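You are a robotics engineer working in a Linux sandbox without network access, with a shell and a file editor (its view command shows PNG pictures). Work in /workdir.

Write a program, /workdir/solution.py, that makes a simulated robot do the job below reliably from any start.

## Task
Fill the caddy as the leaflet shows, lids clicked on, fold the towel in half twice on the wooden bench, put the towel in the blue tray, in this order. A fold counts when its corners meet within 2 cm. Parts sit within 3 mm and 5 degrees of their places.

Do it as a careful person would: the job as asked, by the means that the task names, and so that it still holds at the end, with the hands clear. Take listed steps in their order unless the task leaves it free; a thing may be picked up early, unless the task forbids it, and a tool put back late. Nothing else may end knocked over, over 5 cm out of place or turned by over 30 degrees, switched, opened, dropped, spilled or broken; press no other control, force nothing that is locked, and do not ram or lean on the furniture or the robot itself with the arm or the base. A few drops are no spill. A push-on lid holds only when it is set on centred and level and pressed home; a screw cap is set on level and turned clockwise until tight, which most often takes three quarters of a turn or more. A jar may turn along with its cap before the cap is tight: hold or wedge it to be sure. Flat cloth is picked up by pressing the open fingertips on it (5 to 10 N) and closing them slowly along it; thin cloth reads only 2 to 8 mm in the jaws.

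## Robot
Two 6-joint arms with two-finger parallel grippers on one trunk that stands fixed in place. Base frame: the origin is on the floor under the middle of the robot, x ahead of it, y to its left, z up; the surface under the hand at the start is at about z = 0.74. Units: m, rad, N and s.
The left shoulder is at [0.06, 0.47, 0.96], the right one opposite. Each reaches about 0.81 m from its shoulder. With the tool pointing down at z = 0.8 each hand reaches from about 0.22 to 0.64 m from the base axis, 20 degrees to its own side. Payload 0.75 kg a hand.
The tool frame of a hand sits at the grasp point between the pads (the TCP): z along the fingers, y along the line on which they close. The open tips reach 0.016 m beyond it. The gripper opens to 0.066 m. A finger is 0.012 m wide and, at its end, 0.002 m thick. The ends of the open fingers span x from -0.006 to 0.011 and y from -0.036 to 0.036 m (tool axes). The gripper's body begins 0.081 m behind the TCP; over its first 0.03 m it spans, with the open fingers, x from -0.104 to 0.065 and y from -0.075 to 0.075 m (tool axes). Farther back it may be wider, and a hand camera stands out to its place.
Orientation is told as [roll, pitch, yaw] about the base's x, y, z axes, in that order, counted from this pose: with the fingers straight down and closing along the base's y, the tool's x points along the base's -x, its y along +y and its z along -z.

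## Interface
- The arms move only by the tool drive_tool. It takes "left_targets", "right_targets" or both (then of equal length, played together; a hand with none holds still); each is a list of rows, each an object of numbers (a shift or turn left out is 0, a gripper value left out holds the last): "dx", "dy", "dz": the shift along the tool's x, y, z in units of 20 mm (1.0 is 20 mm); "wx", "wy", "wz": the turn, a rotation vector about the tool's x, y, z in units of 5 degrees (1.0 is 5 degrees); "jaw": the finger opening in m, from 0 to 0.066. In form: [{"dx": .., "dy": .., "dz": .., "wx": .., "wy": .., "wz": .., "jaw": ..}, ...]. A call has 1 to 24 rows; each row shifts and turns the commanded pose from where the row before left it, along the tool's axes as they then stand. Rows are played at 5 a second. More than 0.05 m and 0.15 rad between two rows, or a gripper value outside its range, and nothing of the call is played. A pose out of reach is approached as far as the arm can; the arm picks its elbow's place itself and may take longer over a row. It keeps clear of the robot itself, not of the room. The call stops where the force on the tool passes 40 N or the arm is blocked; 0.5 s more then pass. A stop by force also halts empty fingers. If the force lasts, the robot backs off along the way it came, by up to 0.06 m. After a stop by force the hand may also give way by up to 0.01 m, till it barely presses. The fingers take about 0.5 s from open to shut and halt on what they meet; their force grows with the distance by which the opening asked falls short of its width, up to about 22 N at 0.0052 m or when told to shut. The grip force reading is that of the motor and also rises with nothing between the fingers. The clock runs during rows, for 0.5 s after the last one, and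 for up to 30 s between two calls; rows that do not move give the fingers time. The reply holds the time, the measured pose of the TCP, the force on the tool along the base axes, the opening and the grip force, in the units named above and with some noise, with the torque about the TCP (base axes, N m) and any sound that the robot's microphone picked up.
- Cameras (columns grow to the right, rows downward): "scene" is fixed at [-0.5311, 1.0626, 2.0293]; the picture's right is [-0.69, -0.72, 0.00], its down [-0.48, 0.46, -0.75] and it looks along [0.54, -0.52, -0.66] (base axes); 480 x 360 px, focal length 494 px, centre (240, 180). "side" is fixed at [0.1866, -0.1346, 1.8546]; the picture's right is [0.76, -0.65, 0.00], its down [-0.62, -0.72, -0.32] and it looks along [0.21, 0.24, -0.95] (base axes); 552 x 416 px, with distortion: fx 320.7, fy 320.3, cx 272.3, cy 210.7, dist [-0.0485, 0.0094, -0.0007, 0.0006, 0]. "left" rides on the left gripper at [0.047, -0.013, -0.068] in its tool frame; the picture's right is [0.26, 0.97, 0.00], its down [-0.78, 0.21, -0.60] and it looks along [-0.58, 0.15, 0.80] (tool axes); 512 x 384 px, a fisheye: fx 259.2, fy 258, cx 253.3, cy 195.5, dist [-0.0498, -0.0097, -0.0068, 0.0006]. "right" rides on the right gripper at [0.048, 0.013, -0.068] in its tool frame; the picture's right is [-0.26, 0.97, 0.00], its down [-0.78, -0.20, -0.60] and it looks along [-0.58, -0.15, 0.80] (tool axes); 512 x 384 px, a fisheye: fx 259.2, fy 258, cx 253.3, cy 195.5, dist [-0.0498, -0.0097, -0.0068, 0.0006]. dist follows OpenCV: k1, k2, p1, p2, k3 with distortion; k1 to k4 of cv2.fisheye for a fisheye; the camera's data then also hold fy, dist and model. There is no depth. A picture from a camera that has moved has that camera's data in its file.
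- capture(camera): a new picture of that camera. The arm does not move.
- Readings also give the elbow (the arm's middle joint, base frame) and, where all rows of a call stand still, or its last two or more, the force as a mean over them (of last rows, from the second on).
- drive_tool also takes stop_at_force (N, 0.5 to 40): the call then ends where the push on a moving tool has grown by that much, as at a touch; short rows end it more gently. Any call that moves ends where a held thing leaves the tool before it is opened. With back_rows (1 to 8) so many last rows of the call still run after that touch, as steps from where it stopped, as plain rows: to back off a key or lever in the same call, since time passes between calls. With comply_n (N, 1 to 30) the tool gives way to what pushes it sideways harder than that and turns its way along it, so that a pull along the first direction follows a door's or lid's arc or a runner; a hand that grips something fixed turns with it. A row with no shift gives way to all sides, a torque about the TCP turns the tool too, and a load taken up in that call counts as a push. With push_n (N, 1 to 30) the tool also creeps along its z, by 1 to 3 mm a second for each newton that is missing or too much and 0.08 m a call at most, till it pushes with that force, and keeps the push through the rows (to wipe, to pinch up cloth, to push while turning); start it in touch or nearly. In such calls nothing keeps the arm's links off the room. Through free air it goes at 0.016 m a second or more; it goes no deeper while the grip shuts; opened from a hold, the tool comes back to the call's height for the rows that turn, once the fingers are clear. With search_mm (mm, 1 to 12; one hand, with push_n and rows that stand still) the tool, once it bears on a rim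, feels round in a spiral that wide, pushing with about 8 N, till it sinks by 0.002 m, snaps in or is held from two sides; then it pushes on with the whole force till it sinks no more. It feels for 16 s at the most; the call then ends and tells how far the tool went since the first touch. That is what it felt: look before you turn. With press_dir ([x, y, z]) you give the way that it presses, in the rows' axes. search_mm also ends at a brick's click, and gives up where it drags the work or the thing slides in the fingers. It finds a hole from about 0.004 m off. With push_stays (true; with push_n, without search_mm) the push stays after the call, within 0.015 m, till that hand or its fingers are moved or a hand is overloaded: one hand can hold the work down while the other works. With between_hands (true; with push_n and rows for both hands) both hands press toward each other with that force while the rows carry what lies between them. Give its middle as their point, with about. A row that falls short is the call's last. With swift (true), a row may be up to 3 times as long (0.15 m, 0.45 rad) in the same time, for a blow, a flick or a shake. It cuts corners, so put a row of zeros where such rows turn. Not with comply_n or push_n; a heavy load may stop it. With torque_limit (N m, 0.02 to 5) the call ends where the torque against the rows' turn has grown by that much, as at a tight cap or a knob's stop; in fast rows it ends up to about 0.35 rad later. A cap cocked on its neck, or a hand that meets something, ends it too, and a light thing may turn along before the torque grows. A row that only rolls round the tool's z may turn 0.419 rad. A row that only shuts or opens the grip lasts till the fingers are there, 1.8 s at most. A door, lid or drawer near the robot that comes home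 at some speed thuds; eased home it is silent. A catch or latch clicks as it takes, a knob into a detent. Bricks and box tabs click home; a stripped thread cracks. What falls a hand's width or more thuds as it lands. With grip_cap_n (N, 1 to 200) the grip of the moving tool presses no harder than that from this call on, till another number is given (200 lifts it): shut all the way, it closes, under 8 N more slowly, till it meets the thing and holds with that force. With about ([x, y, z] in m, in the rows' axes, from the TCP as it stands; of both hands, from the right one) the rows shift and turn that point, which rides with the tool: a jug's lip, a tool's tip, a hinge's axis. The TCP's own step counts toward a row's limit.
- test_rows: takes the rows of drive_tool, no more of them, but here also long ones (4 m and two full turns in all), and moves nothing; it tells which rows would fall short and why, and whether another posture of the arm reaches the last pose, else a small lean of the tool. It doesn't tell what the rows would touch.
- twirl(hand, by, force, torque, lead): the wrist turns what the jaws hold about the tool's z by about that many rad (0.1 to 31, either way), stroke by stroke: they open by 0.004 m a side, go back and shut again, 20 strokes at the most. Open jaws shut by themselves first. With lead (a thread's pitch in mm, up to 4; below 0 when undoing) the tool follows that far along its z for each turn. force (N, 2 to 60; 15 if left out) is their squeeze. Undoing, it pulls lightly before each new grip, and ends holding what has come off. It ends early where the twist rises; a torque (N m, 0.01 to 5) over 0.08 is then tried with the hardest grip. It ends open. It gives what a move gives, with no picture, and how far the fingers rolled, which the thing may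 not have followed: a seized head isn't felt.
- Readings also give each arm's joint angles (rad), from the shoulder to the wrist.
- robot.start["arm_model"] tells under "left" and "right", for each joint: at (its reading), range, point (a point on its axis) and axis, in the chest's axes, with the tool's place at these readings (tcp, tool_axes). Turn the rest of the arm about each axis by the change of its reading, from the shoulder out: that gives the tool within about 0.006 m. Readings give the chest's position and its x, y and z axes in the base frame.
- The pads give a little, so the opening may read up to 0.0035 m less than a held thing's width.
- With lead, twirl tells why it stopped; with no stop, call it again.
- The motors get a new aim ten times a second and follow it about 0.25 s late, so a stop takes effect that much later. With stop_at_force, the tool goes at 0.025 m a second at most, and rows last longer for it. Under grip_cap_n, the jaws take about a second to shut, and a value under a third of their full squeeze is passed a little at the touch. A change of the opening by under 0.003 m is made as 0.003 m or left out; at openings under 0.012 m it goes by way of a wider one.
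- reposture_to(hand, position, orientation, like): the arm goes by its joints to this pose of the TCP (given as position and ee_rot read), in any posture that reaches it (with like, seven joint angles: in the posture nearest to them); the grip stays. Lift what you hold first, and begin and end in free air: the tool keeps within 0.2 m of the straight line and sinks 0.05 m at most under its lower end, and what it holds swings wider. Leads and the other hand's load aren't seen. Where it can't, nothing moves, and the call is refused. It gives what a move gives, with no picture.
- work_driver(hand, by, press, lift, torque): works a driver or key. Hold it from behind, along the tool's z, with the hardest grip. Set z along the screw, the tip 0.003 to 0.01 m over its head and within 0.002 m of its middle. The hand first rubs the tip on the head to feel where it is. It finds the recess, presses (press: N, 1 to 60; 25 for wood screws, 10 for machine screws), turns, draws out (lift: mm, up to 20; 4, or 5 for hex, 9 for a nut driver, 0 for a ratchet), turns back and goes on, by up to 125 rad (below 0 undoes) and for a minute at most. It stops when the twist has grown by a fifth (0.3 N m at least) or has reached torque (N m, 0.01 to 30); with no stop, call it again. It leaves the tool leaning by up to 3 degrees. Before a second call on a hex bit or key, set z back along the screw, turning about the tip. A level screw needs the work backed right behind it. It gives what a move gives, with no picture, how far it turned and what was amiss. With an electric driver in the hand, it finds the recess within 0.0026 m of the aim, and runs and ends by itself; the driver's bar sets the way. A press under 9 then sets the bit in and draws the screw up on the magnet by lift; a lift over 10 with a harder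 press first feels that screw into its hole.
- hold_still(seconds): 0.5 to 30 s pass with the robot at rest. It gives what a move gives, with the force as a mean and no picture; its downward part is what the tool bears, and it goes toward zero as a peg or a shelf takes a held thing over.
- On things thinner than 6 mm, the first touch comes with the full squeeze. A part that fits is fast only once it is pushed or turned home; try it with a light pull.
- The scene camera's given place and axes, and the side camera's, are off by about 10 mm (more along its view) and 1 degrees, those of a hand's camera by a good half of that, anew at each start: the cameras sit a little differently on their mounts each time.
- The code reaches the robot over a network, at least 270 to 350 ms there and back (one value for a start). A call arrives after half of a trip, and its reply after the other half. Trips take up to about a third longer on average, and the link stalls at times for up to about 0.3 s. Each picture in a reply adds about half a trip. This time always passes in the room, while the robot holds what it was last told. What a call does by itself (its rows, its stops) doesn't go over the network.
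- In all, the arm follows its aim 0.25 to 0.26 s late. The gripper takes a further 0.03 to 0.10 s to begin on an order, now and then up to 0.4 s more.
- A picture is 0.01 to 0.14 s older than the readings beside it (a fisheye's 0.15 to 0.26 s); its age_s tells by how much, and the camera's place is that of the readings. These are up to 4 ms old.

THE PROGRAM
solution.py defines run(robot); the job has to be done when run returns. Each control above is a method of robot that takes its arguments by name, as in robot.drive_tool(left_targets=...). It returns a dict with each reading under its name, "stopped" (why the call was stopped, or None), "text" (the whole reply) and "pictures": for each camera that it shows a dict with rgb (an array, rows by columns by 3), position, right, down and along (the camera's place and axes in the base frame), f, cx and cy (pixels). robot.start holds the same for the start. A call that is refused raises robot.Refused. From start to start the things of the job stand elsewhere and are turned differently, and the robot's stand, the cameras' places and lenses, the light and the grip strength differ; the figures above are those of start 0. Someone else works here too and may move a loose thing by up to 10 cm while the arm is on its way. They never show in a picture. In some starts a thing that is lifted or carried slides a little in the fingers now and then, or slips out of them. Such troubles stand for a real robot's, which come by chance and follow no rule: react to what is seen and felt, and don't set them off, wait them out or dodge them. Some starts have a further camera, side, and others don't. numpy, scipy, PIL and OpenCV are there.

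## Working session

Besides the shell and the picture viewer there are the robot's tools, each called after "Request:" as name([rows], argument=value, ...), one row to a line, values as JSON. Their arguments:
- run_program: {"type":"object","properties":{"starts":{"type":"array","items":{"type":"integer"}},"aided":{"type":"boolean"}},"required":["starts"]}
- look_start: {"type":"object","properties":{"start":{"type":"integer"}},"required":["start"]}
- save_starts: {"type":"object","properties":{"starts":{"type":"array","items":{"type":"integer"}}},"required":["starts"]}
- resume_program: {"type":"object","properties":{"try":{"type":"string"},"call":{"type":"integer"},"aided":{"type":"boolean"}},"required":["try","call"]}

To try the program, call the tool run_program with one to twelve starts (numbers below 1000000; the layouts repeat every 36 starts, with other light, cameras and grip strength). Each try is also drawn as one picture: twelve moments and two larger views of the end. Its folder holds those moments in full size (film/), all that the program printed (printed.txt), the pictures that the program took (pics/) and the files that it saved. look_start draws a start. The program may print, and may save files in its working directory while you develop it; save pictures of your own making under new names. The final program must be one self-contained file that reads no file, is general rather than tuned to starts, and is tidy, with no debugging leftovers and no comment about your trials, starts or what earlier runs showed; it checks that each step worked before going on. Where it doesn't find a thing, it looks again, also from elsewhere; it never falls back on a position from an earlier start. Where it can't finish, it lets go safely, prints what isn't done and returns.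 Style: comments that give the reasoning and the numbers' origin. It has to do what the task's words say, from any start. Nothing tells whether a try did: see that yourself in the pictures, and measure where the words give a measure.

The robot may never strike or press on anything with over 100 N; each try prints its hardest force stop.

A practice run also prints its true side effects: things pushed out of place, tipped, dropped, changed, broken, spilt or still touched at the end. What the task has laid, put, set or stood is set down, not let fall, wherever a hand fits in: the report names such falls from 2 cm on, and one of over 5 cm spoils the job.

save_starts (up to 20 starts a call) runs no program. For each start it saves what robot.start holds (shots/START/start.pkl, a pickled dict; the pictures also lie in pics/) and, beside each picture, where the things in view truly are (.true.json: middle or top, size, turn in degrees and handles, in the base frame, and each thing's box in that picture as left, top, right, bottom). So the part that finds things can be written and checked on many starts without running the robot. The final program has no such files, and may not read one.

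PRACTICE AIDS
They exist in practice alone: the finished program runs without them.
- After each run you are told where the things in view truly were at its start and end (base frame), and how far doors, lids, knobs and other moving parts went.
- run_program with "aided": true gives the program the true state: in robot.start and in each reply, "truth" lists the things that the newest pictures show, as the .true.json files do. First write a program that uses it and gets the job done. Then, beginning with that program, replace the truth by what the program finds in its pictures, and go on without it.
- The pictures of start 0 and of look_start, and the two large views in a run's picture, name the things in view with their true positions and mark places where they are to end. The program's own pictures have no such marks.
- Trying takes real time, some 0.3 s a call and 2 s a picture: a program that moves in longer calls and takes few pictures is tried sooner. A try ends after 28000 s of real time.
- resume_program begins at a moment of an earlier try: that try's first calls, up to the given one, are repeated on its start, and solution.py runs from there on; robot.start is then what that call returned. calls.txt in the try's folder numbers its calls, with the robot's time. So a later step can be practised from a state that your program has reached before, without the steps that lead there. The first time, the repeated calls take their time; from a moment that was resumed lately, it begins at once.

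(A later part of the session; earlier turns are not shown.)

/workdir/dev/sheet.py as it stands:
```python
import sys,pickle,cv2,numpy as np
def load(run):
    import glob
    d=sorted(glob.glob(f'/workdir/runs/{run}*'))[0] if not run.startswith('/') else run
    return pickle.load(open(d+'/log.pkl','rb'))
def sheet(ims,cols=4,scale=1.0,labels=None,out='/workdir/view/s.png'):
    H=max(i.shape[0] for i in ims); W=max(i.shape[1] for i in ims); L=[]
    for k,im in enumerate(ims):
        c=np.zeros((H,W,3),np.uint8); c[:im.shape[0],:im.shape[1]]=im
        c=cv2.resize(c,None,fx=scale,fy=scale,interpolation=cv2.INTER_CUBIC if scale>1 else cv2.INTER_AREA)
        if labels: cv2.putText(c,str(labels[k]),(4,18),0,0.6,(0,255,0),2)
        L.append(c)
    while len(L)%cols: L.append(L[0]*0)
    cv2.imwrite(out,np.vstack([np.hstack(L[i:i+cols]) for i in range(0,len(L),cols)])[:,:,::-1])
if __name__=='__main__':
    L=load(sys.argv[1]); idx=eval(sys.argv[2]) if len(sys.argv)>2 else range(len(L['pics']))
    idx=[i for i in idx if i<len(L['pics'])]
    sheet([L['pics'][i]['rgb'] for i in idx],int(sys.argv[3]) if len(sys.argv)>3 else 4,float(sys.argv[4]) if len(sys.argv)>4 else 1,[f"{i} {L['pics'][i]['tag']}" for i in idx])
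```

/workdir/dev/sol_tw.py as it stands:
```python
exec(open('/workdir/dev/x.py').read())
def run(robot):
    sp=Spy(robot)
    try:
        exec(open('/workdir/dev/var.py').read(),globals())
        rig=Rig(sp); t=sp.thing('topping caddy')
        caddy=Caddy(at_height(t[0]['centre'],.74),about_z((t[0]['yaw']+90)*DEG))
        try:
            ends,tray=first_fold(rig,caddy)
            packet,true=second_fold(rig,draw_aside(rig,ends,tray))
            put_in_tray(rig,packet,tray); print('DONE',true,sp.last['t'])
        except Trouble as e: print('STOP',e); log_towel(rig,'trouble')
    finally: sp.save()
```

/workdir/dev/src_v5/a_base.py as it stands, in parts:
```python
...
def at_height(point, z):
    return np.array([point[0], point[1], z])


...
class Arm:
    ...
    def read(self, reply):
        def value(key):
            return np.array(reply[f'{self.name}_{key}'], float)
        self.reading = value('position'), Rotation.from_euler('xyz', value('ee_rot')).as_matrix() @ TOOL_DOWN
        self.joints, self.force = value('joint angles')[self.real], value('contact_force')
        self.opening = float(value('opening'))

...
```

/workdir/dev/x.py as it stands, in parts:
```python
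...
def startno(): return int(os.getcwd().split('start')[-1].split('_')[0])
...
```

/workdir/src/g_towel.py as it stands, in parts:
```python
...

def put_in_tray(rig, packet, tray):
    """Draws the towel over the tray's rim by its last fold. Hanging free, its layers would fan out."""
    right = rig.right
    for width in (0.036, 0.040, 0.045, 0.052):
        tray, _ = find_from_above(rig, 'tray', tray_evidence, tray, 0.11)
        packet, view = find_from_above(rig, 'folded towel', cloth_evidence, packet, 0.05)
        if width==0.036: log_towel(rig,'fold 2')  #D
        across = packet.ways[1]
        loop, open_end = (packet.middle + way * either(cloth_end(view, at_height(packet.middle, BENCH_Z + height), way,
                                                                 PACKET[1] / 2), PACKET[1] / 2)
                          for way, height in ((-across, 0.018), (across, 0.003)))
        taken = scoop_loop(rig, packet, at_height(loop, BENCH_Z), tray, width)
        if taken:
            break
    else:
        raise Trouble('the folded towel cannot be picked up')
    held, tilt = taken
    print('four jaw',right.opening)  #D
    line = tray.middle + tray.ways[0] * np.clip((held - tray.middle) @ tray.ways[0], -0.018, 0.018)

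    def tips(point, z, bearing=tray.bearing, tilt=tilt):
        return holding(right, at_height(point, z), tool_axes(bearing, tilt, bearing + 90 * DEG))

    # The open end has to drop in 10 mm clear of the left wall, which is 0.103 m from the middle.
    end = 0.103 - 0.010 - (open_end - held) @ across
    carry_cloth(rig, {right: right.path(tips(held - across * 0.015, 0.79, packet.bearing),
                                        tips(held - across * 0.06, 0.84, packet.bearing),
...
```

```bash
cd /workdir; : > dev/var.py; cat dev/in2.py; cat dev/pk.py; cat dev/tr.py; cat src/f_cloth.py; ls runs | tail -80 | tr '\n' ' '
```

```text
import sys,glob,numpy as np
from sheet import load
for run in sys.argv[1:]:
    L=load(run); k=[p['call'] for p in L['pics'] if p['tag']=='drawn'][0]; k2=[p['call'] for p in L['pics'] if p['tag']=='p5'][0]; o=[]; o2=[]
    for i,e in enumerate(L['log'][k-1:k2]):
        r=e['reply']; t=[t for t in r.get('truth') or [] if t['name']=='towel']
        if i and e['name']!='drive_tool': continue
        if not t: o.append('?'); continue
        C=np.array(t[0]['own_corners'])*1000
        if not i: ref=at=C[2]*[1,1,0]+[0,0,741]
        o.append('%4d,%4d,%3d'%tuple(C[0]-ref)); o2.append('%4d,%4d,%3d'%tuple(C[1]-C[0]))
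    print(run[-3:],'c0 ',' |'.join(o)); print('  c1-c0',' |'.join(o2))
import sys,re,glob,numpy as np
# peel summary: static corner drift, corner relative to the tips, result
f=lambda v:','.join(str(int(round(x))) for x in v)
for d in sorted(glob.glob(f'/workdir/runs/{sys.argv[1]}*'),key=lambda d:int(re.search(r'start(\d+)',d)[1])):
    C={};T={};top={};o=d.split('start')[-1]; ex=''
    for l in open(d+'/out.txt'):
        m=re.match(r'\[(\d+)\] (.*) corners (\[\[.*\]\]) top (\S+)',l)
        if m: C[m[2]]=np.array(eval(m[3])); top[m[2]]=float(m[4])*1000-740
        m=re.match(r'tip (.*?) (\[.*?\])',l)
        if m: T[m[1]]=np.array(eval(m[2]))
        if re.search('VAR',l): o+=' '+l.strip()[4:]
        if re.search('STOP|out of reach',l): ex+=' !'+l.strip()[:60]
        if 'four jaw' in l: ex+=' j%.1f'%(1000*float(l.split()[2]))
    st=lambda t:C[t][2:,:2].mean(0); mv=lambda t:C[t][:2].mean(0)
    if 'fold 1' in C: c=C['fold 1']; o+=f" f1 {f((c[1]-c[0])[:2])} {f((c[2]-c[3])[:2])}"
    tags=[t for t in('p5','p6','p7','fold 2') if t in C]
    if 'drawn' in C: o+=f" st {f(st('drawn'))} "+' '.join(f(st(t)-st('drawn')) for t in tags)
    o+=' len '+' '.join('%.0f'%np.linalg.norm(mv(t)-T[t]) for t in T if t in C)
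    for t in('p4','p5'):
        if t in C: o+=f" |{t} {f(mv(t)[:2]-st(t))}"
    for t in('fold 2','in tray'):
        if t in C: c=C[t]; o+=f" |{t} "+' '.join(f((c[i]-c[3])[:2]) for i in range(3))+f" S={max(np.linalg.norm(a-b) for a in c for b in c):.0f} top {top[t]:.0f}"
    print(o+ex[:150])
    if len(sys.argv)>2: print('    ',' | '.join(re.sub(r'\s+',' ',l[5:].strip()) for l in open(d+'/out.txt') if l.startswith('seen')))
import sys,re,glob,numpy as np
# transfer summary: change of c0,c1,c2 relative to c3 since fold 2
f=lambda v:','.join(str(int(round(x))) for x in v)
lo,hi=int(sys.argv[1]),int(sys.argv[2]) if len(sys.argv)>2 else 999
for d in sorted(glob.glob('/workdir/runs/*')):
    name=d.split('/')[-1]
    if not lo<=int(name[:3])<=hi: continue
    C={};top={};o=name.replace('start',''); ex=''
    for l in open(d+'/out.txt'):
        m=re.match(r'\[(\d+)\] (.*) corners (\[\[.*\]\]) top (\S+)',l)
        if m: C[m[2]]=np.array(eval(m[3])); top[m[2]]=float(m[4])*1000-740
        if re.search('VAR',l): o+=' '+l.strip()[4:]
        if re.search('STOP|out of reach',l): ex+=' !'+l.strip()[:60]
        if 'four jaw' in l: o+=' j%.1f'%(1000*float(l.split()[2]))
    rel=lambda t:(C[t]-C[t][3])[:3,:2]
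    for t in('shut','held','up','across','in tray'):
        if t in C and 'fold 2' in C: r=rel(t)-rel('fold 2'); o+=f" |{t} "+(f(r[:2,1]) if t!='in tray' else ' '.join(f(v) for v in r)+f" top {top[t]:.0f} z {f(C[t][:,2]-745)}")
    print(o+ex[:150])


# ---------------------------------------------------------------- handling cloth

AHEAD, LEFT = np.eye(3)[:2]


def tips_at(point, axes):
    """The pose that has the fingertips at this point."""
    return point - axes[:, 2] * TIP, axes


def holding(arm, tips, axes):
    """The pose that has the fingertips at this point, leaned as little as the arm's reach allows."""
    return tips_at(tips, arm.leaned(tips + UP * TIP, axes))


def holds_cloth(*arms):
    return all(arm.opening > 0.0008 for arm in arms)    # a layer reads 1 mm


def carry_cloth(rig, paths):
    if not rig.play(paths):
        raise Trouble('an arm was stopped while it carried the towel')
    if not holds_cloth(*paths):
        raise Trouble('the towel slipped out of the fingers')


def release_cloth(rig, arms, opening=0.024, way=None):
    """Opens a little, so that the fingers don't spread the cloth, and draws them out along their length or that way."""
    rig.grip(arms, [opening] * 3)
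    rig.play({arm: arm.path((arm.goal[0] + either(way, -arm.goal[1][:, 2]) * 0.06, None), step=0.012, rest=0)
              for arm in arms})


def pinch(rig, arms, pose, width, push):
    """Presses the open fingertips down with so many newtons and shuts them slowly.

    pose(arm, height, jaw) is the hand's pose with the tips that far over the bench and that far apart.
    True if every hand has cloth after a short lift; else they let go.
    """
    def sink(height, step):
        return {arm: arm.path(pose(arm, height, width), step=step, jaw=width) for arm in arms}

    def row(arm, jaw, force):
        return *pose(arm, ground[arm], jaw), jaw, force

    ground = dict.fromkeys(arms, 0.0)
    if (rig.play(sink(0.02, 0.015)) and rig.play(sink(0.016, 0.01))
            and rig.play({arm: rows[:-1] + [row(arm, width, max(3.0, push / 2))] * 2 for arm, rows in sink(0, 0.005).items()},
                         free=False)):
        # The cloth's thickness and the height's error are now in the reading: push on from there.
        ground = {arm: arm.position[2] - arm.goal[0][2] for arm in arms}
        rig.play({arm: [row(arm, width, push)] for arm in arms}, free=False)
        if len(arms)==1: rig.robot.tag='touch'; rig.look(arms[0]); show(rig,arms[0],'touch')  #D
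        jaws = [*np.arange(width - 0.0035, 0, -0.0035), 0, 0, 0]    # smaller steps than 3 mm are left out
        for _ in range(3):      # cloth that shifts between the pads can stop the call
            if rig.play({arm: [row(arm, jaw, push) for jaw in jaws] for arm in arms}, free=False):
                break
            jaws = [jaw for jaw in jaws if jaw < max(arm.opening for arm in arms)] + [0]
        if len(arms)==1: rig.robot.tag='shut'; rig.look(arms[0]); show(rig,arms[0],'shut')  #D
        rig.play({arm: [row(arm, 0, push / 2)] + arm.path(pose(arm, ground[arm] + 0.02, 0), step=0.007) for arm in arms})
        print('pinched',[arm.opening for arm in arms])  #D
        if holds_cloth(*arms):
            return True
        rig.play({arm: arm.path(pose(arm, 0.008, 0), step=0.01) for arm in arms})
    release_cloth(rig, arms)
    return False
062_start149 062_start150 062_start151 062_start152 062_start153 063_start154 063_start155 063_start156 063_start157 063_start158 063_start159 063_start160 063_start161 063_start162 064_start163 064_start164 064_start165 064_start166 064_start167 064_start168 064_start169 064_start170 064_start171 064_start172 064_start173 064_start174 065_start175 065_start176 065_start177 065_start178 065_start179 065_start180 065_start181 065_start182 065_start183 065_start184 065_start185 065_start186 066_start187 066_start188 066_start189 066_start190 066_start191 066_start192 066_start193 066_start194 066_start195 066_start196 066_start197 066_start198 067_start198 068_start198 069_start198 070_start198 071_start198 072_start198 073_start199 073_start200 073_start201 073_start202 073_start203 073_start204 073_start205 073_start206 073_start207 073_start208 073_start209 073_start210 074_start211 074_start212 074_start213 074_start214 074_start215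 074_start216 074_start217 074_start218 074_start219 074_start220 074_start221 074_start222 
```

```bash
cd /workdir; cat dev/x.py; cat dev/in1.py
```

```text
# experiment harness: final modules plus logging
import sys,os,glob,pickle; sys.path[:0]=['/workdir/dev']
import numpy as np
np.set_printoptions(precision=4, suppress=True, linewidth=200)
for f in sorted(glob.glob('/workdir/src/[a-z]_*.py')): exec(compile(open(f).read(),f,'exec'),globals())
def startno(): return int(os.getcwd().split('start')[-1].split('_')[0])
class Spy:
    def __init__(s,robot):
        s.r=robot; s.start=robot.start; s.Refused=robot.Refused; s.log=[]; s.pics=[]; s.last=robot.start; s.tag=''; s.truth=robot.start.get('truth')
        sys.stdout=open('out.txt','w',buffering=1)
    def __getattr__(s,name):
        def f(**kw):
            r=getattr(s.r,name)(**kw); s.log.append(dict(name=name,kw=kw,reply={k:v for k,v in r.items() if k!='pictures'})); s.truth=r.get('truth')
            if 'left_position' in r: s.last=r
            if name=='capture':
                p=dict(r['pictures'][kw['camera']]); p.update(cam=kw['camera'],tag=s.tag,truth=r.get('truth'),reading={k:v for k,v in s.last.items() if k not in('pictures','truth','text')},call=len(s.log)); s.pics.append(p)
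            if r.get('stopped'): print(f'[{len(s.log)}] STOPPED',r['stopped'])
            for l in r['text'].split('\n'):
                if 'heard' in l or 'short' in l: print(f'[{len(s.log)}]',l[:200])
            return r
        return f
    def save(s): pickle.dump(dict(start=s.start,log=s.log,pics=s.pics),open('log.pkl','wb'))
    def thing(s,name): return [t for t in s.truth or [] if t['name']==name]
def show(rig,arm,tag=''):
    print(f"[{len(rig.robot.log)}] t={rig.robot.last['t']} {tag} {arm.name[0]} p={arm.position} e={((arm.position-arm.goal[0])*1000).round(1)} eR={np.degrees(turn_of(arm.axes@arm.goal[1].T)).round(1)} F={arm.force} jaw={arm.opening}")
def log_towel(rig,tag,cam='scene'):
    sp=rig.robot; sp.tag=tag; sp.capture(camera=cam); t=sp.thing('towel')
    if not t: print(tag,'towel not seen'); return
    t=t[0]; C=np.array(t['own_corners']); d=lambda i,j:int(1000*np.linalg.norm(C[i]-C[j]))
    print(f'[{len(sp.log)}]',tag,'corners',(C*1000).round().astype(int).tolist(),'top',t['top_z'],'open',t['lies_open'],'d01',d(0,1),'d23',d(2,3),'d03',d(0,3),'d12',d(1,2),{k:v for k,v in t.items() if k not in('name','centre','corners','own_corners','top_z','lies_open','box')} or ''); return C
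def snap(rig,tag,*arms):
    C=log_towel(rig,tag)
    for a in arms: rig.look(a)
    return C
def tell(rig,tag,s,q,T=None):
    T=[t for t in (T or rig.robot.truth or []) if s.name in t['name'] and 'centre' in t]; txt=''
    if T:
        h=getattr(s,'height',0.03 if s.name=='caddy' else 0.265); c=s.world(UP*h/2); t=min(T,key=lambda t:np.linalg.norm(t['centre']-c))
        txt=f"err {((c-t['centre'])*1000).round(1)} true {t['centre']} tilt {t.get('tilt')}"+''.join(f' {k}={v}' for k,v in t.items() if k not in('name','centre','size','yaw','tilt','foot_top_z','box'))
    print(f'[{len(rig.robot.log)}] {tag} {s.name} q={q:.2f} tilt={np.degrees(s.axes[:2,2]).round(1)}',txt)
_look=Rig.look
def _spylook(rig,arm):
    v=_look(rig,arm); P=getattr(rig.robot,'pics',None)
    if isinstance(P,list) and P: P[-1]['view']=dict(wood=v.wood,position=v.camera.position,axes=v.camera.axes,hidden=np.packbits(v.hidden),tool=(v.reading[0],v.axes))
    return v
Rig.look=_spylook
def view_of(p):
    v=View.__new__(View); d=p['view']; v.rgb=p['rgb']; v.wood=d['wood']; v.hidden=np.unpackbits(d['hidden'])[:384*512].reshape(384,512)>0
    v.camera=Camera(p,d['position'],d['axes']); v.reading=d['tool']; v.axes=d['tool'][1]
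    logs=np.log(cv2.GaussianBlur(v.rgb.astype(np.float32),(0,0),0.8)+8)
    v.tint=(np.dstack([logs[...,0]-logs[...,1],logs[...,2]-logs[...,1],logs.mean(-1)])-v.wood).astype(np.float32); return v
import sys,re,glob,numpy as np
f=lambda v:'%4d,%4d,%3d'%tuple(v)
R=[]
for d in sorted(glob.glob('/workdir/runs/*')):
    if int(d.split('/')[-1][:3])<int(sys.argv[1]): continue
    C={}
    for l in open(d+'/out.txt'):
        m=re.match(r'\[(\d+)\] (.*) corners (\[\[.*\]\]) top (\S+)',l)
        if m: C[m[2]]=np.array(eval(m[3]))
    if 'p4' in C and 'fold 2' in C:
        R.append(((C['fold 2'][1]-C['fold 2'][0])[1],d[-12:-9]+'_'+d[-3:]+' '+' | '.join(t+f(C[t][1]-C[t][0]) for t in('fold 1','drawn','p4','p5','p7','fold 2') if t in C)+' z0 %d'%(C['p4'][0][2]-740)+' c0-c2 '+f(C['fold 2'][0]-C['fold 2'][2])))
R.sort()
for r in R[:16]+R[len(R)//2-2:len(R)//2+3]+R[-5:]: print(r[1])
print(len(R),[r[0] for r in R].__repr__().replace('np.int64',''))
```

```bash
cd /workdir/dev; python in2.py ../runs/074_start21[1-9] ../runs/073_start20[0-9] ../runs/066_start189; python in1.py 60 | tail -28
```

```text
211 c0   -75,-367,  5 | -74,-370,  6 | -41,-372,  9 |   0,-328,  9 |  45,-237,  2 |  65,-205,  3 |  79,-138,  4 |  69,-104,  4 |  49, -57,  5 |  21, -25,  7
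  c1-c0    7,   7,  0 |   6,   7, -1 |  43,  31, -3 |   9,  -3, -2 |   5,   2, -2 |   4,   3, -1 |   2,   3, -1 |   2,   4,  0 |   2,   2, -1 |   3,   2, -3
212 c0   -95,-398,  5 | -68,-425,  9 | -40,-406, 35 |  72,-314, 19 |  84,-217,  2 | 103,-176,  0 | 101,-133,  0 |  84, -88,  0 |  57, -51,  0 |  29, -22,  0
  c1-c0   16,  16,  0 |   7,  17, -4 |  18,   9,-10 |   0,  -2, -5 |  -2,  -5, -2 | -15, -16,  0 | -14, -25,  0 |  -9, -27,  0 |  -3, -27,  0 |  -1, -22,  0
213 c0   -86,-375,  5 | -84,-381,  7 | -25,-384, 12 |  14,-324,  8 |  51,-251,  0 |  76,-201,  0 |  88,-141,  0 |  73, -93,  1 |  52, -55,  1 |  23, -18,  3
  c1-c0    6,   8,  0 |   5,   9, -2 |  12,  11, -7 |   1,   0, -3 |  -4,   9,  0 |  -2,   8,  0 |  -3,   6,  0 |  -3,   4, -1 |  -3,   2, -1 |  -2,   2,  0
214 c0   -76,-379,  5 | -62,-391,  5 |  12,-367,  5 |  43,-322,  6 |  67,-258,  0 |  90,-203,  0 |  94,-159,  2 |  85,-113,  2 |  64, -70,  2 |  39, -34,  0
  c1-c0    5,  10,  0 |   3,   6,  0 |  13,  12,  0 |   4,   2,  2 |   6,  32,  0 |  -7,   6,  0 |  -7,   5, -2 |  -6,   4, -2 |  -6,   2, -2 |  -6,   0,  0
215 c0   -61,-394,  5 | -63,-391,  5 | -35,-379,  6 |  15,-325,  7 |  56,-249,  1 |  77,-213,  3 |  83,-163,  3 |  74,-100,  3 |  58, -65,  2 |  33, -33,  1
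  c1-c0    1,  12,  0 |  12,  -1,  0 |   7,   2, -1 |  -2,   1, -2 |  -3,  -3, -1 |  -8,  -5, -3 |  -7,  -6, -3 |  -4,  -9, -3 |   0, -10, -1 |   2,  -9, -1
216 c0  -107,-361,  5 |-107,-365,  6 | -20,-361,  5 |  38,-312, 15 |  48,-255,  2 |  73,-194,  2 |  84,-150,  1 |  74,-101,  2 |  55, -65,  2 |  31, -34,  1
  c1-c0    6,   5,  0 |   7,   5, -1 |  17,   7,  0 |   5,   1,  1 |   1,   0, -2 |   0,  -1, -2 |   0,  -3, -1 |   1,  -3, -1 |   1,  -2, -1 |   1,  -2, -1
217 c0   -78,-356,  9 | -73,-353,  5 | -54,-363,  5 |   4,-326,  5 |  57,-301, 30 |  62,-207,  2 |  78,-163,  5 |  73,-107,  6 |  55, -66,  7 |  31, -39,  8
  c1-c0    8,  11, -3 |   8,   9,  0 |  13,  35,  0 | -22,  14,  0 | -11, -10,  0 |   9,  -5, -2 |   5,   1, -5 |   3,  -2, -6 |   3,  -1, -7 |   3,   0, -8
218 c0   -61,-378,  5 | -47,-367,  5 | -36,-362,  5 |  12,-333,  9 |  36,-279,  0 |  70,-223,  1 |  82,-170,  2 |  77,-108,  1 |  61, -71,  3 |  33, -34,  2
  c1-c0    2,  21,  0 | -10,  20,  0 |   6,  19,  0 |  -9,   5, -4 |   6,  15,  1 |  -8,   2, -1 |  -7,  -1, -2 |  -4,  -6, -1 |   2,  -6, -1 |   3,  -6,  0
219 c0  -100,-370,  5 | -94,-381,  5 | -24,-379,  5 |  21,-322,  8 |  67,-248,  0 |  79,-202,  0 |  81,-161,  0 |  72,-108,  0 |  53, -57,  0 |  25, -20,  0
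  c1-c0    7,   9,  0 |   3,  11,  0 |  19,  11,  0 |   4,   1,  1 | -18,   3,  0 | -21, -14,  0 | -21, -21,  0 | -19, -25,  0 | -10, -31,  0 |  -4, -33,  0
200 c0   -70,-377,  5 | -69,-382,  5 | -49,-382,  8 |   4,-333, 11 |  32,-315, 32 |  61,-220,  5 |  72,-176,  6 |  71,-130,  6 |  57, -84,  6 |  33, -54,  6
  c1-c0    7,   6,  0 |  32,   2,  0 |   9,   1, -3 |  -1,   5, -6 |  -1,  -2, -6 |   1,  -5, -3 |   3,  -5, -4 |   3,  -4, -4 |   4,  -3, -4 |   5,  -3, -4
201 c0   -91,-373,  5 | -86,-382,  5 | -15,-375,  7 |  22,-327,  6 |  62,-249,  0 |  77,-197,  0 |  85,-145,  1 |  75,-101,  2 |  55, -50,  2 |  29, -22,  2
  c1-c0    9,   8,  0 |   8,  10,  0 |  12,  10, -2 |   4,   1, -1 |  -6,   0,  0 |  -7, -10,  1 |  -5, -12,  0 |  -2, -12,  0 |   1, -11,  0 |   3, -10,  0
202 c0   -76,-370,  5 | -72,-376,  5 | -28,-383,  5 |  26,-332,  7 |  65,-295, 24 |  80,-225,  0 |  91,-182,  4 |  83,-134,  5 |  67, -85,  5 |  41, -54,  4
  c1-c0    8,   8,  0 |   5,  10,  0 |  17,   7,  1 |  -2,   3, -2 | -13,  15,-24 |  -1,   8,  0 |  -2,   7, -3 |   0,   0, -2 |   2,   0, -2 |   0,   1, -2
203 c0   -72,-370,  5 | -51,-363,  5 | -18,-354,  5 |  21,-317,  5 |  60,-306, 31 |  59,-227,  2 |  54,-187,  2 |  49,-148,  3 |  44, -99,  3 |  28, -55,  4
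  c1-c0   20,   4,  0 |  25,  13,  0 |  11,  19,  0 | -23,  13,  0 | -12,  -5, -5 |  10,   2, -2 |   9,   5, -2 |   8,   6, -3 |   6,   9, -3 |   2,  10, -2
204 c0   -84,-375,  5 | -83,-380,  7 | -15,-361,  5 |  18,-328, 12 |  59,-221,  1 |  79,-184,  1 |  81,-132,  2 |  70, -91,  3 |  45, -36,  3 |  17, -11,  8
  c1-c0    9,   7,  0 |   6,   8, -2 |  11,  10,  0 |   2,   0, -1 |  -4,   0, -1 |  -6,  -1, -1 |  -5,  -4, -2 |  -4,  -5, -2 |   1,  -6, -1 |   2,  -7, -2
205 c0   -85,-368,  5 | -73,-378,  5 | -20,-377, 12 |  25,-358, 44 |  68,-252,  0 |  79,-221,  0 |  85,-171,  0 |  79,-128,  0 |  61, -70,  1 |  36, -38,  0
  c1-c0    9,  10,  0 |   3,  12,  0 |  17,  14, -3 |  17,  29,-20 |  -3,  15,  0 |  -4,  13,  0 |  -5,  12,  0 |  -6,   8,  0 |  -6,   4, -1 |  -6,   3,  0
206 c0  -102,-369,  5 | -97,-383,  6 | -24,-379,  6 |  19,-326,  7 |  58,-296, 31 |  82,-207,  1 |  86,-161,  1 |  75,-118,  1 |  58, -67,  0 |  33, -29,  0
  c1-c0   10,   7,  0 |   7,  10, -1 |  13,   9, -1 |  -1,   0, -2 |  -2,  -1, -2 |  -6,   1, -1 |  -6,  -2, -1 |  -4,  -5, -1 |  -1,  -6,  0 |   1,  -7,  1
207 c0   -96,-393,  5 | -90,-402,  6 | -34,-407, 31 |  39,-312, 14 |  58,-296, 33 |  76,-195,  1 |  79,-148,  1 |  70, -97,  2 |  51, -58,  3 |  24, -20,  2
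  c1-c0   14,  10,  0 |  10,  11, -1 |  50,  42,-14 |   2,  -1, -4 |   1,  -3, -2 |  -1,  -3, -1 |  -1,  -4,  0 |   1,  -3, -1 |   1,  -2, -1 |   2,  -2, -1
208 c0   -98,-373,  5 | -94,-384,  5 | -12,-368,  5 |  24,-321,  6 |  54,-297, 32 |  71,-203,  2 |  79,-160,  2 |  73,-115,  3 |  55, -67,  3 |  29, -28,  2
  c1-c0    8,   7,  0 |   6,   4,  0 |  13,  10,  0 |   8,   2,  1 |   5,   0, -2 |  -1,   2, -2 |  -3,   2, -2 |  -4,   1, -2 |   0,  -2, -2 |   1,  -4, -1
209 c0  -100,-366,  5 | -99,-375,  6 |  -2,-352,  5 |  24,-318,  5 |  57,-296, 31 |  81,-207,  0 |  86,-164,  0 |  77,-117,  2 |  57, -74,  2 |  33, -40,  2
  c1-c0    6,   5,  0 |   5,   7, -1 |  10,  30,  0 |   9,   1,  2 |   5,   3, -1 |  -3,  10,  1 |  -3,   8,  0 |  -2,   3, -1 |   1,   1, -1 |   1,   0, -1
189 c0   -79,-362,  8 | -63,-353,  5 | -49,-343,  5 |   0,-327,  6 |  48,-312, 30 |  58,-237,  0 |  69,-184,  0 |  68,-160,  1 |  56, -99,  2 |  36, -70,  1
  c1-c0   14,   4, -3 |  16,   2,  0 |  15,   3,  0 |  -5,   6, -1 |  -6,   4,  0 |  12,  21,  0 |   7,  20,  0 |   5,  18, -1 |   2,  15, -2 |  -1,  15, -1
063_156 fold 1  14,   6, -1 | drawn   1,  18,  0 | p4 -45, -70,  2 | p5 -35, -75,  3 | p7 -23, -76,  0 | fold 2 -23, -76,  0 z0 1 c0-c2    2,   1,  2
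061_145 fold 1  21,  10, -1 | drawn  16,   3,  0 | p4 -17, -51,  0 | p5  -9, -53,  0 | fold 2  -2, -53,  0 z0 1 c0-c2    7,  -9,  1
062_153 fold 1  11,   4,  0 | drawn  18,   9,  0 | p4 -23, -27,  0 | p5 -14, -32,  0 | p7  -8, -33,  2 | fold 2  -8, -33,  2 z0 1 c0-c2    8,  -7,  1
074_219 fold 1  13,   6,  0 | drawn   7,   9,  0 | p4 -10, -31,  0 | p5  -4, -33,  0 | p7  -1, -32,  0 | fold 2   0, -32,  0 z0 1 c0-c2    2,   0,  2
063_157 fold 1  11,   6,  0 | drawn   6,   8,  0 | p4 -22, -31,  0 | p5 -10, -28,  0 | p7  -5, -29,  1 | fold 2  -6, -29,  1 z0 1 c0-c2   15, -36,  2
062_151 fold 1  19,  10, -1 | drawn  20,  16,  0 | p4 -17, -20,  0 | p5 -12, -25,  2 | p7  -9, -27,  0 | fold 2  -9, -27,  1 z0 1 c0-c2   -3,  -1,  2
063_160 fold 1  12,   7,  0 | drawn   7,   7,  0 | p4  -8, -21,  0 | p5  -2, -22,  0 | p7   1, -23,  2 | fold 2   1, -22,  2 z0 1 c0-c2    2,  -5,  1
074_212 fold 1  22,   9, -1 | drawn  16,  16,  0 | p4  -4, -27,  0 | p5  -1, -22,  0 | p7   2, -23,  2 | fold 2   2, -22,  2 z0 1 c0-c2   -2,   1,  1
066_189 fold 1  12,   5, -1 | drawn  14,   4, -3 | p4  -7, -23,  1 | p5  -1, -23,  0 | p7   3, -21,  4 | fold 2   3, -21,  4 z0 1 c0-c2   15, -10, -1
063_162 fold 1  11,   5, -1 | drawn   7,   6,  0 | p4 -13, -13,  3 | p5  -8, -17, -1 | p7  -4, -19,  1 | fold 2  -4, -19,  0 z0 1 c0-c2    1,  -7,  6
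064_167 fold 1  13,  17,  0 | drawn  70, -57,  0 | p4  -2, -17,  0 | p5   1, -17,  1 | p7   4, -17,  1 | fold 2   4, -16,  1 z0 1 c0-c2   -3,   1,  1
065_178 fold 1  12,   6, -1 | drawn  15,  12,  0 | p4  -3, -11,  1 | p5   1, -11,  3 | p7   4, -13,  3 | fold 2   4, -13,  3 z0 1 c0-c2   -4,   0,  2
063_154 fold 1  13,   7, -1 | drawn   7,   6,  0 | p4  -8,  -8,  0 | p5  -5, -11,  1 | p7  -4, -13,  1 | fold 2  -4, -12,  2 z0 1 c0-c2   -1, -42,  2
063_158 fold 1  13,   7, -1 | drawn  11,   8,  0 | p4  -3, -11,  0 | p5  -1, -11,  0 | p7   1, -11,  1 | fold 2   1, -11,  1 z0 1 c0-c2    1,  -3,  2
063_159 fold 1  14,   7, -1 | drawn   7,  10,  0 | p4  -3,  -8, -1 | p5   0,  -9,  0 | p7   1,  -9,  0 | fold 2   1, -10,  0 z0 2 c0-c2    0,   0,  2
064_166 fold 1  15,   6, -1 | drawn  14,  -9,  0 | p4  -2,  -8, -2 | p5   2,  -9, -1 | p7   5,  -9, -4 | fold 2   5, -10, -4 z0 3 c0-c2   11,   2,  2
074_222 fold 1  11,   6,  0 | drawn   6,   6,  0 | p4   0,  -5, -1 | p5   1,  -4, -2 | p7   2,  -4, -1 | fold 2   2,  -4, -1 z0 3 c0-c2   -6,   1,  5
062_146 fold 1  13,   7,  0 | drawn   9,   9,  0 | p4   0,  -4, -1 | p5   1,  -3, -1 | p7   2,  -3, -1 | fold 2   2,  -3, -1 z0 4 c0-c2    2,  -1,  5
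062_149 fold 1  19,   7, -1 | drawn   8,   9,  0 | p4  -2,  -1, -2 | p5  -2,  -1, -2 | p7  -1,  -2, -1 | fold 2  -1,  -3, -2 z0 4 c0-c2   -2,   1,  5
064_169 fold 1  12,   7,  0 | drawn  16,   8,  0 | p4   4,  -4, -3 | p5   4,  -4, -2 | p7   5,  -3, -1 | fold 2   6,  -3, -1 z0 6 c0-c2    2,  -7,  4
064_172 fold 1  14,   5, -1 | drawn  11,   9,  0 | p4   1,  -3, -1 | p5   2,  -3, -1 | p7   3,  -3,  0 | fold 2   3,  -3,  0 z0 4 c0-c2   -4,   1,  6
065_176 fold 1  -6,   6,  2 | drawn   4,  -6, 10 | p4 -14,  10,  0 | p5 -12,   7,  2 | p7 -12,   3,  0 | fold 2 -12,   3,  0 z0 3 c0-c2    0,   2,  4
066_195 fold 1  13,   6, -1 | drawn  -8,   7, -1 | p4   1,   6,  0 | p5   4,   2, -1 | p7  -2,   4,  0 | fold 2  -1,   4,  0 z0 5 c0-c2   -4,  -1,  7
065_179 fold 1  14,   7, -1 | drawn   7,   7,  0 | p4  -6,   8,  0 | p5  -6,   6,  2 | p7  -7,   5, -1 | fold 2  -7,   5,  0 z0 1 c0-c2    2,  -3,  3
065_186 fold 1  21,   7, -1 | drawn  12,  12,  0 | p4   3,   3, -1 | p5   2,   5, -1 | p7   2,   5, -1 | fold 2   1,   5, -1 z0 3 c0-c2   -4,   3,  5
073_203 fold 1  12,   8,  0 | drawn  20,   4,  0 | p4   6,   9, -3 | p5   2,  10, -2 | p7   2,  11, -5 | fold 2   2,  11, -5 z0 4 c0-c2    2, -17,  7
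73 [(-76), (-53), (-33), (-32), (-29), (-27), (-22), (-22), (-21), (-19), (-16), (-13), (-12), (-11), (-10), (-10), (-9), (-9), (-9), (-8), (-8), (-8), (-7), (-7), (-7), (-6), (-6), (-5), (-5), (-4), (-4), (-4), (-4), (-4), (-4), (-3), (-3), (-3), (-3), (-3), (-3), (-3), (-2), (-2), (-2), (-2), (-2), (-1), (-1), (-1), (-1), (-1), (-1), (0), (0), (0), (0), (0), (1), (1), (1), (1), (1), (2), (2), (2), (2), (3), (3), (4), (5), (5), (11)]
```

```bash
cd /workdir; for v in 1 2 3 4 5; do echo v$v; grep -A3 "^SWING" dev/src_v$v/g_towel.py; done; grep -n "SWING\|swing" dev/*.py | grep -v "^dev/g_pinned" | cut -c1-220 | head -30; for r in 050 052 054 056 058 060 061 062 063 064; do ls -d runs/${r}_* | head -1; done
```

```text
v1
v2
v3
v4
SWING = [(45, -300, 160, -70, 0), (75, -250, 165, -35, 0), (100, -215, 155, -10, 0), (120, -175, 135, 10, 5),
         (125, -128, 115, 30, 10), (115, -87, 90, 45, 15), (94, -47, 68, 60, 20)]
# Two stops on its last stretch: the pose, where the trailing corner lies then in a fold that comes out true
# (mm from the lying corner, as measured), and what share of a miss along each side the hand makes up for.
SWING_STOPS = [((60, -18, 45, 73, 22), (51, -60), (0.0, 0.35)), ((28, -4, 32, 82, 25), (28, -27), (0.9, 0.9))]


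def find_towel_and_tray(rig):
v5
SWING = [(62, -338, 132, -65, 0), (114, -285, 139, -35, 0), (140, -230, 137, -10, 0), (151, -178, 124, 10, 5),
         (145, -121, 105, 30, 10), (128, -77, 84, 45, 15), (97, -43, 65, 59, 20)]
# Two stops on its last stretch: the pose, where the trailing corner lies then in a fold that comes out true
# (mm from the lying corner, as measured), and what share of a miss along each side the hand makes up for.
SWING_STOPS = [((60, -18, 45, 73, 22), (51, -57), (0.0, 0.35)), ((28, -4, 32, 82, 25), (28, -24), (0.9, 0.9))]


def find_towel_and_tray(rig):
dev/sw.py:2:# corner c0 (and c1-c0) relative to the final tips' place along the swing
runs/050_start116
runs/052_start128
runs/054_start134
runs/056_start137
runs/058_start137
runs/060_start144
runs/061_start144
runs/062_start146
runs/063_start154
runs/064_start163
```

```bash
cd /workdir; python dev/pk.py 074 | cut -c1-260; python dev/pk.py 066 | cut -c1-260 | grep 189;  python dev/pk.py 073 | grep 205 | cut -c1-260
```

```text
211 1 2 f1 10,5 9,4 st 442,96 0,0 0,1 0,0 -4,2 len  |p4 54,-54 |p5 27,-22 |fold 2 7,-2 10,0 7,4 S=13 top 45 |in tray 21,-16 9,1 7,3 S=28 top 50 j2.7
212 0 4 f1 22,9 -1,9 st 456,85 0,0 0,0 0,0 0,0 len  |p4 54,-60 |p5 28,-28 |fold 2 -3,11 -1,-11 -1,10 S=22 top 34 |in tray 18,-5 5,-15 -2,9 S=25 top 46 j9.9
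213 1 4 f1 15,8 1,7 st 458,90 0,0 0,0 0,0 0,0 len  |p4 52,-50 |p5 23,-14 |fold 2 1,6 -2,7 0,7 S=8 top 28 |in tray 18,-17 -3,3 -2,7 S=31 top 62 j9.7
214 0 7 f1 11,6 -1,6 st 498,40 0,0 0,0 0,0 0,0 len  |p4 61,-66 |p5 36,-31 |fold 2 -1,11 -6,10 0,6 S=13 top 33 |in tray 28,-23 -5,11 0,7 S=48 top 51 j8.2
215 1 7 f1 13,6 1,7 st 466,92 0,0 -1,0 0,0 0,0 len  |p4 58,-66 |p5 34,-34 |fold 2 2,4 6,-4 1,7 S=13 top 26 |in tray 2,-8 6,-14 0,2 S=17 top 48 j3.4
216 0 2 f1 12,7 0,6 st 464,86 0,0 0,0 0,0 0,0 len  |p4 56,-64 |p5 32,-32 |fold 2 1,5 4,2 0,7 S=8 top 33 |in tray 21,-29 4,-7 0,3 S=39 top 54 j3.0
217 1 2 f1 13,5 2,5 st 466,97 0,0 0,0 0,0 0,0 len  |p4 58,-64 |p5 34,-36 |fold 2 3,0 6,0 1,6 S=11 top 29 |in tray 17,-18 7,-4 1,5 S=29 top 49 j3.0
218 0 4 f1 12,7 1,7 st 463,94 0,0 0,0 0,0 0,0 len  |p4 62,-70 |p5 36,-34 |fold 2 1,14 4,9 1,7 S=15 top 34 |in tray 11,0 5,4 0,4 S=16 top 40 j7.8
219 1 4 f1 13,6 2,6 st 449,41 -1,0 -2,0 -2,0 -2,0 len  |p4 50,-69 |p5 25,-34 |fold 2 3,6 3,-26 1,6 S=32 top 40 |in tray 7,-1 5,-27 1,5 S=32 top 53 j4.0
220 0 7 len  !STOP the towel is nowhere to be seen
221 1 7 f1 22,10 3,9 st 465,82 0,0 -1,1 0,1 0,1 len  |p4 48,-65 |p5 28,-18 |fold 2 4,9 5,11 3,10 S=12 top 32 |in tray 17,2 4,13 0,11 S=19 top 50 j3.0
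222 0 2 f1 11,6 1,6 st 464,91 0,0 0,0 0,0 0,0 len  |p4 46,-52 |p5 21,-26 |fold 2 -5,7 -3,3 1,6 S=10 top 31 |in tray 14,-26 -4,-5 0,0 S=30 top 61 j3.2
189 0 f1 12,5 3,5 st 470,92 0,0 -1,1 -1,0 -1,0 len  |p4 61,-95 |p5 42,-53 |fold 2 17,-4 20,-25 2,6 S=36 top 29 |in tray 27,-11 26,-16 2,0 S=37 top 52 j3.0
205 1 f1 13,1 24,2 st 444,100 -1,0 -22,15 -23,15 -22,15 len  |p4 70,-68 |p5 46,-37 |fold 2 47,-21 41,-19 20,4 S=51 top 36 |in tray 52,-53 38,-31 20,-2 S=74 top 58 j3.2
```

```bash
cd /workdir/dev; python in2.py ../runs/063_start15[4-9] ../runs/063_start16[0-2] ../runs/062_start15[0-3] ../runs/061_start145 2>&1 | cut -c1-200
```

```text
154 c0   -97,-368,  5 |-100,-368, 26 | -52,-309, 34 | -13,-269, 26 |  20,-219,  8 |  31,-205,  0 |  30,-181,  0 |  33,-161,  0 |  27,-131,  0 |  11, -70,  3
  c1-c0    7,   6,  0 |  15,   3, -1 |   5,  13, -4 |  -1,  15, -6 |  -1,  15, -5 | -12,   2,  0 | -10,  -5,  0 |  -9,  -5,  0 |  -8,  -8,  0 |  -5, -12,  1
155 c0  -104,-367,  5 |-103,-370,  5 | -47,-374,  5 |  26,-322, 12 |  49,-294, 27 |  67,-206,  2 |  76,-142,  2 |  69,-106,  2 |  49, -57,  2 |  25, -30,  1
  c1-c0   12,  11,  1 |  11,  10,  0 |  21,   6,  0 |   4,   2,  1 |   2,   1, -2 |   1,   0, -2 |   1,  -1, -2 |   1,  -2, -1 |   3,  -3, -1 |   4,  -3, -1
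156 c0   -67,-394,  5 | -98,-385, 25 | -62,-322, 26 | -28,-310, 27 |  -1,-259,  0 |  41,-213,  0 |  56,-162,  0 |  65,-115,  0 |  48, -66,  0 |  23, -13,  0
  c1-c0    1,  18,  0 |   0,   4,  1 |  19,   8,  5 |   1,  33, -4 | -28, -17, 28 | -46, -23,  7 | -61, -48,  2 | -62, -62,  1 | -45, -70,  2 | -35, -75,  3
157 c0   -92,-370,  5 |-114,-389, 30 | -35,-325, 36 |   8,-271, 28 |  37,-213,  9 |  43,-207,  0 |  51,-200,  0 |  67,-145,  0 |  58,-101,  0 |  38, -65,  0
  c1-c0    6,   8,  0 |  14,   7, -6 |   0,   9, -4 | -11,  15, -5 | -19,  22, -4 | -30,  20,  0 | -27,  13,  3 | -33, -24,  0 | -22, -31,  1 | -10, -28,  0
158 c0   -97,-367,  5 | -93,-378,  5 | -19,-378,  5 |  19,-328,  7 |  55,-294, 25 |  81,-210,  0 |  86,-168,  0 |  76,-126,  0 |  58, -81,  0 |  34, -33,  0
  c1-c0   11,   8,  0 |   8,  11,  0 |  11,   5,  0 |   0,   1, -2 |  -1,  -2,  0 |  -8,  -4,  0 |  -9,  -6,  0 |  -8,  -7,  0 |  -3, -11,  0 |  -1, -11,  0
159 c0  -103,-374,  5 |-140,-375, 28 | -60,-319, 27 | -27,-312, 25 |  10,-246,  1 |  39,-222,  0 |  52,-191,  0 |  60,-136,  1 |  49, -88,  1 |  26, -38,  0
  c1-c0    7,  10,  0 |  15,   3, -6 |   7,  11, -2 |   1,   2,  0 |  -6,  -3, -1 |  -7,  -4,  0 |  -6,  -6,  0 |  -5,  -7, -1 |  -3,  -8, -1 |   0,  -9,  0
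160 c0   -92,-373,  5 |-152,-378, 36 | -65,-327, 38 | -17,-281, 28 |  15,-220,  6 |  42,-202,  0 |  48,-182,  0 |  58,-117,  0 |  50, -80,  0 |  25, -23,  0
  c1-c0    7,   7,  0 |  16,   9,-10 |   6,   5, -5 |   2,   5, -5 |  -6,  -6, -4 | -17, -14,  0 | -18, -15,  0 | -11, -21,  1 |  -8, -21,  0 |  -2, -23,  0
161 c0   -87,-379,  5 | -78,-389,  6 |  -4,-370,  5 |  24,-321,  5 |  50,-265,  0 |  79,-211,  1 |  85,-166,  2 |  74,-116,  2 |  57, -69,  3 |  29, -24,  1
  c1-c0    4,   9,  0 |   1,   9, -1 |  13,  12,  0 |   6,   1,  2 |  -1,  15,  0 |  -5,   6, -1 |  -6,   3, -2 |  -6,   2, -2 |  -2,  -3, -2 |   1,  -5, -1
162 c0   -99,-364,  5 |-133,-358, 18 | -92,-332, 29 | -18,-274, 17 |   7,-221,  0 |  17,-210,  0 |  28,-194,  1 |  44,-154,  0 |  36,-104,  0 |  23, -59,  5
  c1-c0    7,   6,  0 |  14,   0, -5 |  16,   4, -6 |  10,  13, -4 |  -2,   7,  0 |  -5,   5,  0 | -10,   1, -1 | -16,  -8,  0 | -13, -13,  3 |  -8, -17,  0
150 c0   -66,-412,  5 |  26,-255,  2 |  50, -59,  5 |  20, -20,  4
  c1-c0   13,  -2,  0 |  -4,   1, -2 |  -1,  -4, -2 |   1,  -4, -2
151 c0  -108,-390,  5 |  20,-228,  0 |  40, -65,  0 |  18, -26,  0
  c1-c0   20,  16,  0 |  -4,  11,  1 | -17, -20,  0 | -12, -25,  2
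152 c0  -105,-363,  5 |  37,-237,  0 |  54, -65,  1 |  27, -20,  1
  c1-c0    9,   7,  1 |   0,   2,  0 |   1,  -2, -1 |   1,  -2, -1
153 c0   -87,-373,  5 |  -6,-304, 30 |  19,-146,  2 |  15,-105,  2
  c1-c0   18,   9,  0 | -13,  32,-30 |  -1,   0, -2 |   0,   0, -1
145 c0  -127,-357,  5 | -84,-276, 51 |  56, -69,  0 |  32, -35,  0
  c1-c0   16,   3,  0 |  80, -20,-36 | -17, -51,  0 | -10, -53,  0
```

```bash
cd /workdir; cat > dev/var.py <<'E'
V=startno()%2; FWD=(-0.012,-0.020)[V]; print('VAR',V)
SWING=SWING[:4]+[(137,-121,115,30,10),(114,-77,101,45,15),(85,-43,79,59,20)]
_s=open('/workdir/src/g_towel.py').read(); _s=_s[_s.index('def put_in_tray'):]
_s=_s.replace("at_height(loop, BENCH_Z), tray","at_height(loop+packet.ways[0]*FWD, BENCH_Z), tray")
_s=_s.replace("np.clip((held - tray.middle) @ tray.ways[0], -0.018, 0.018)","(FWD+np.clip((held - tray.middle) @ tray.ways[0]-FWD, -0.018, 0.018))")
exec(_s)
E
cp dev/sol_tw.py solution.py
```

```text
(no output)
```

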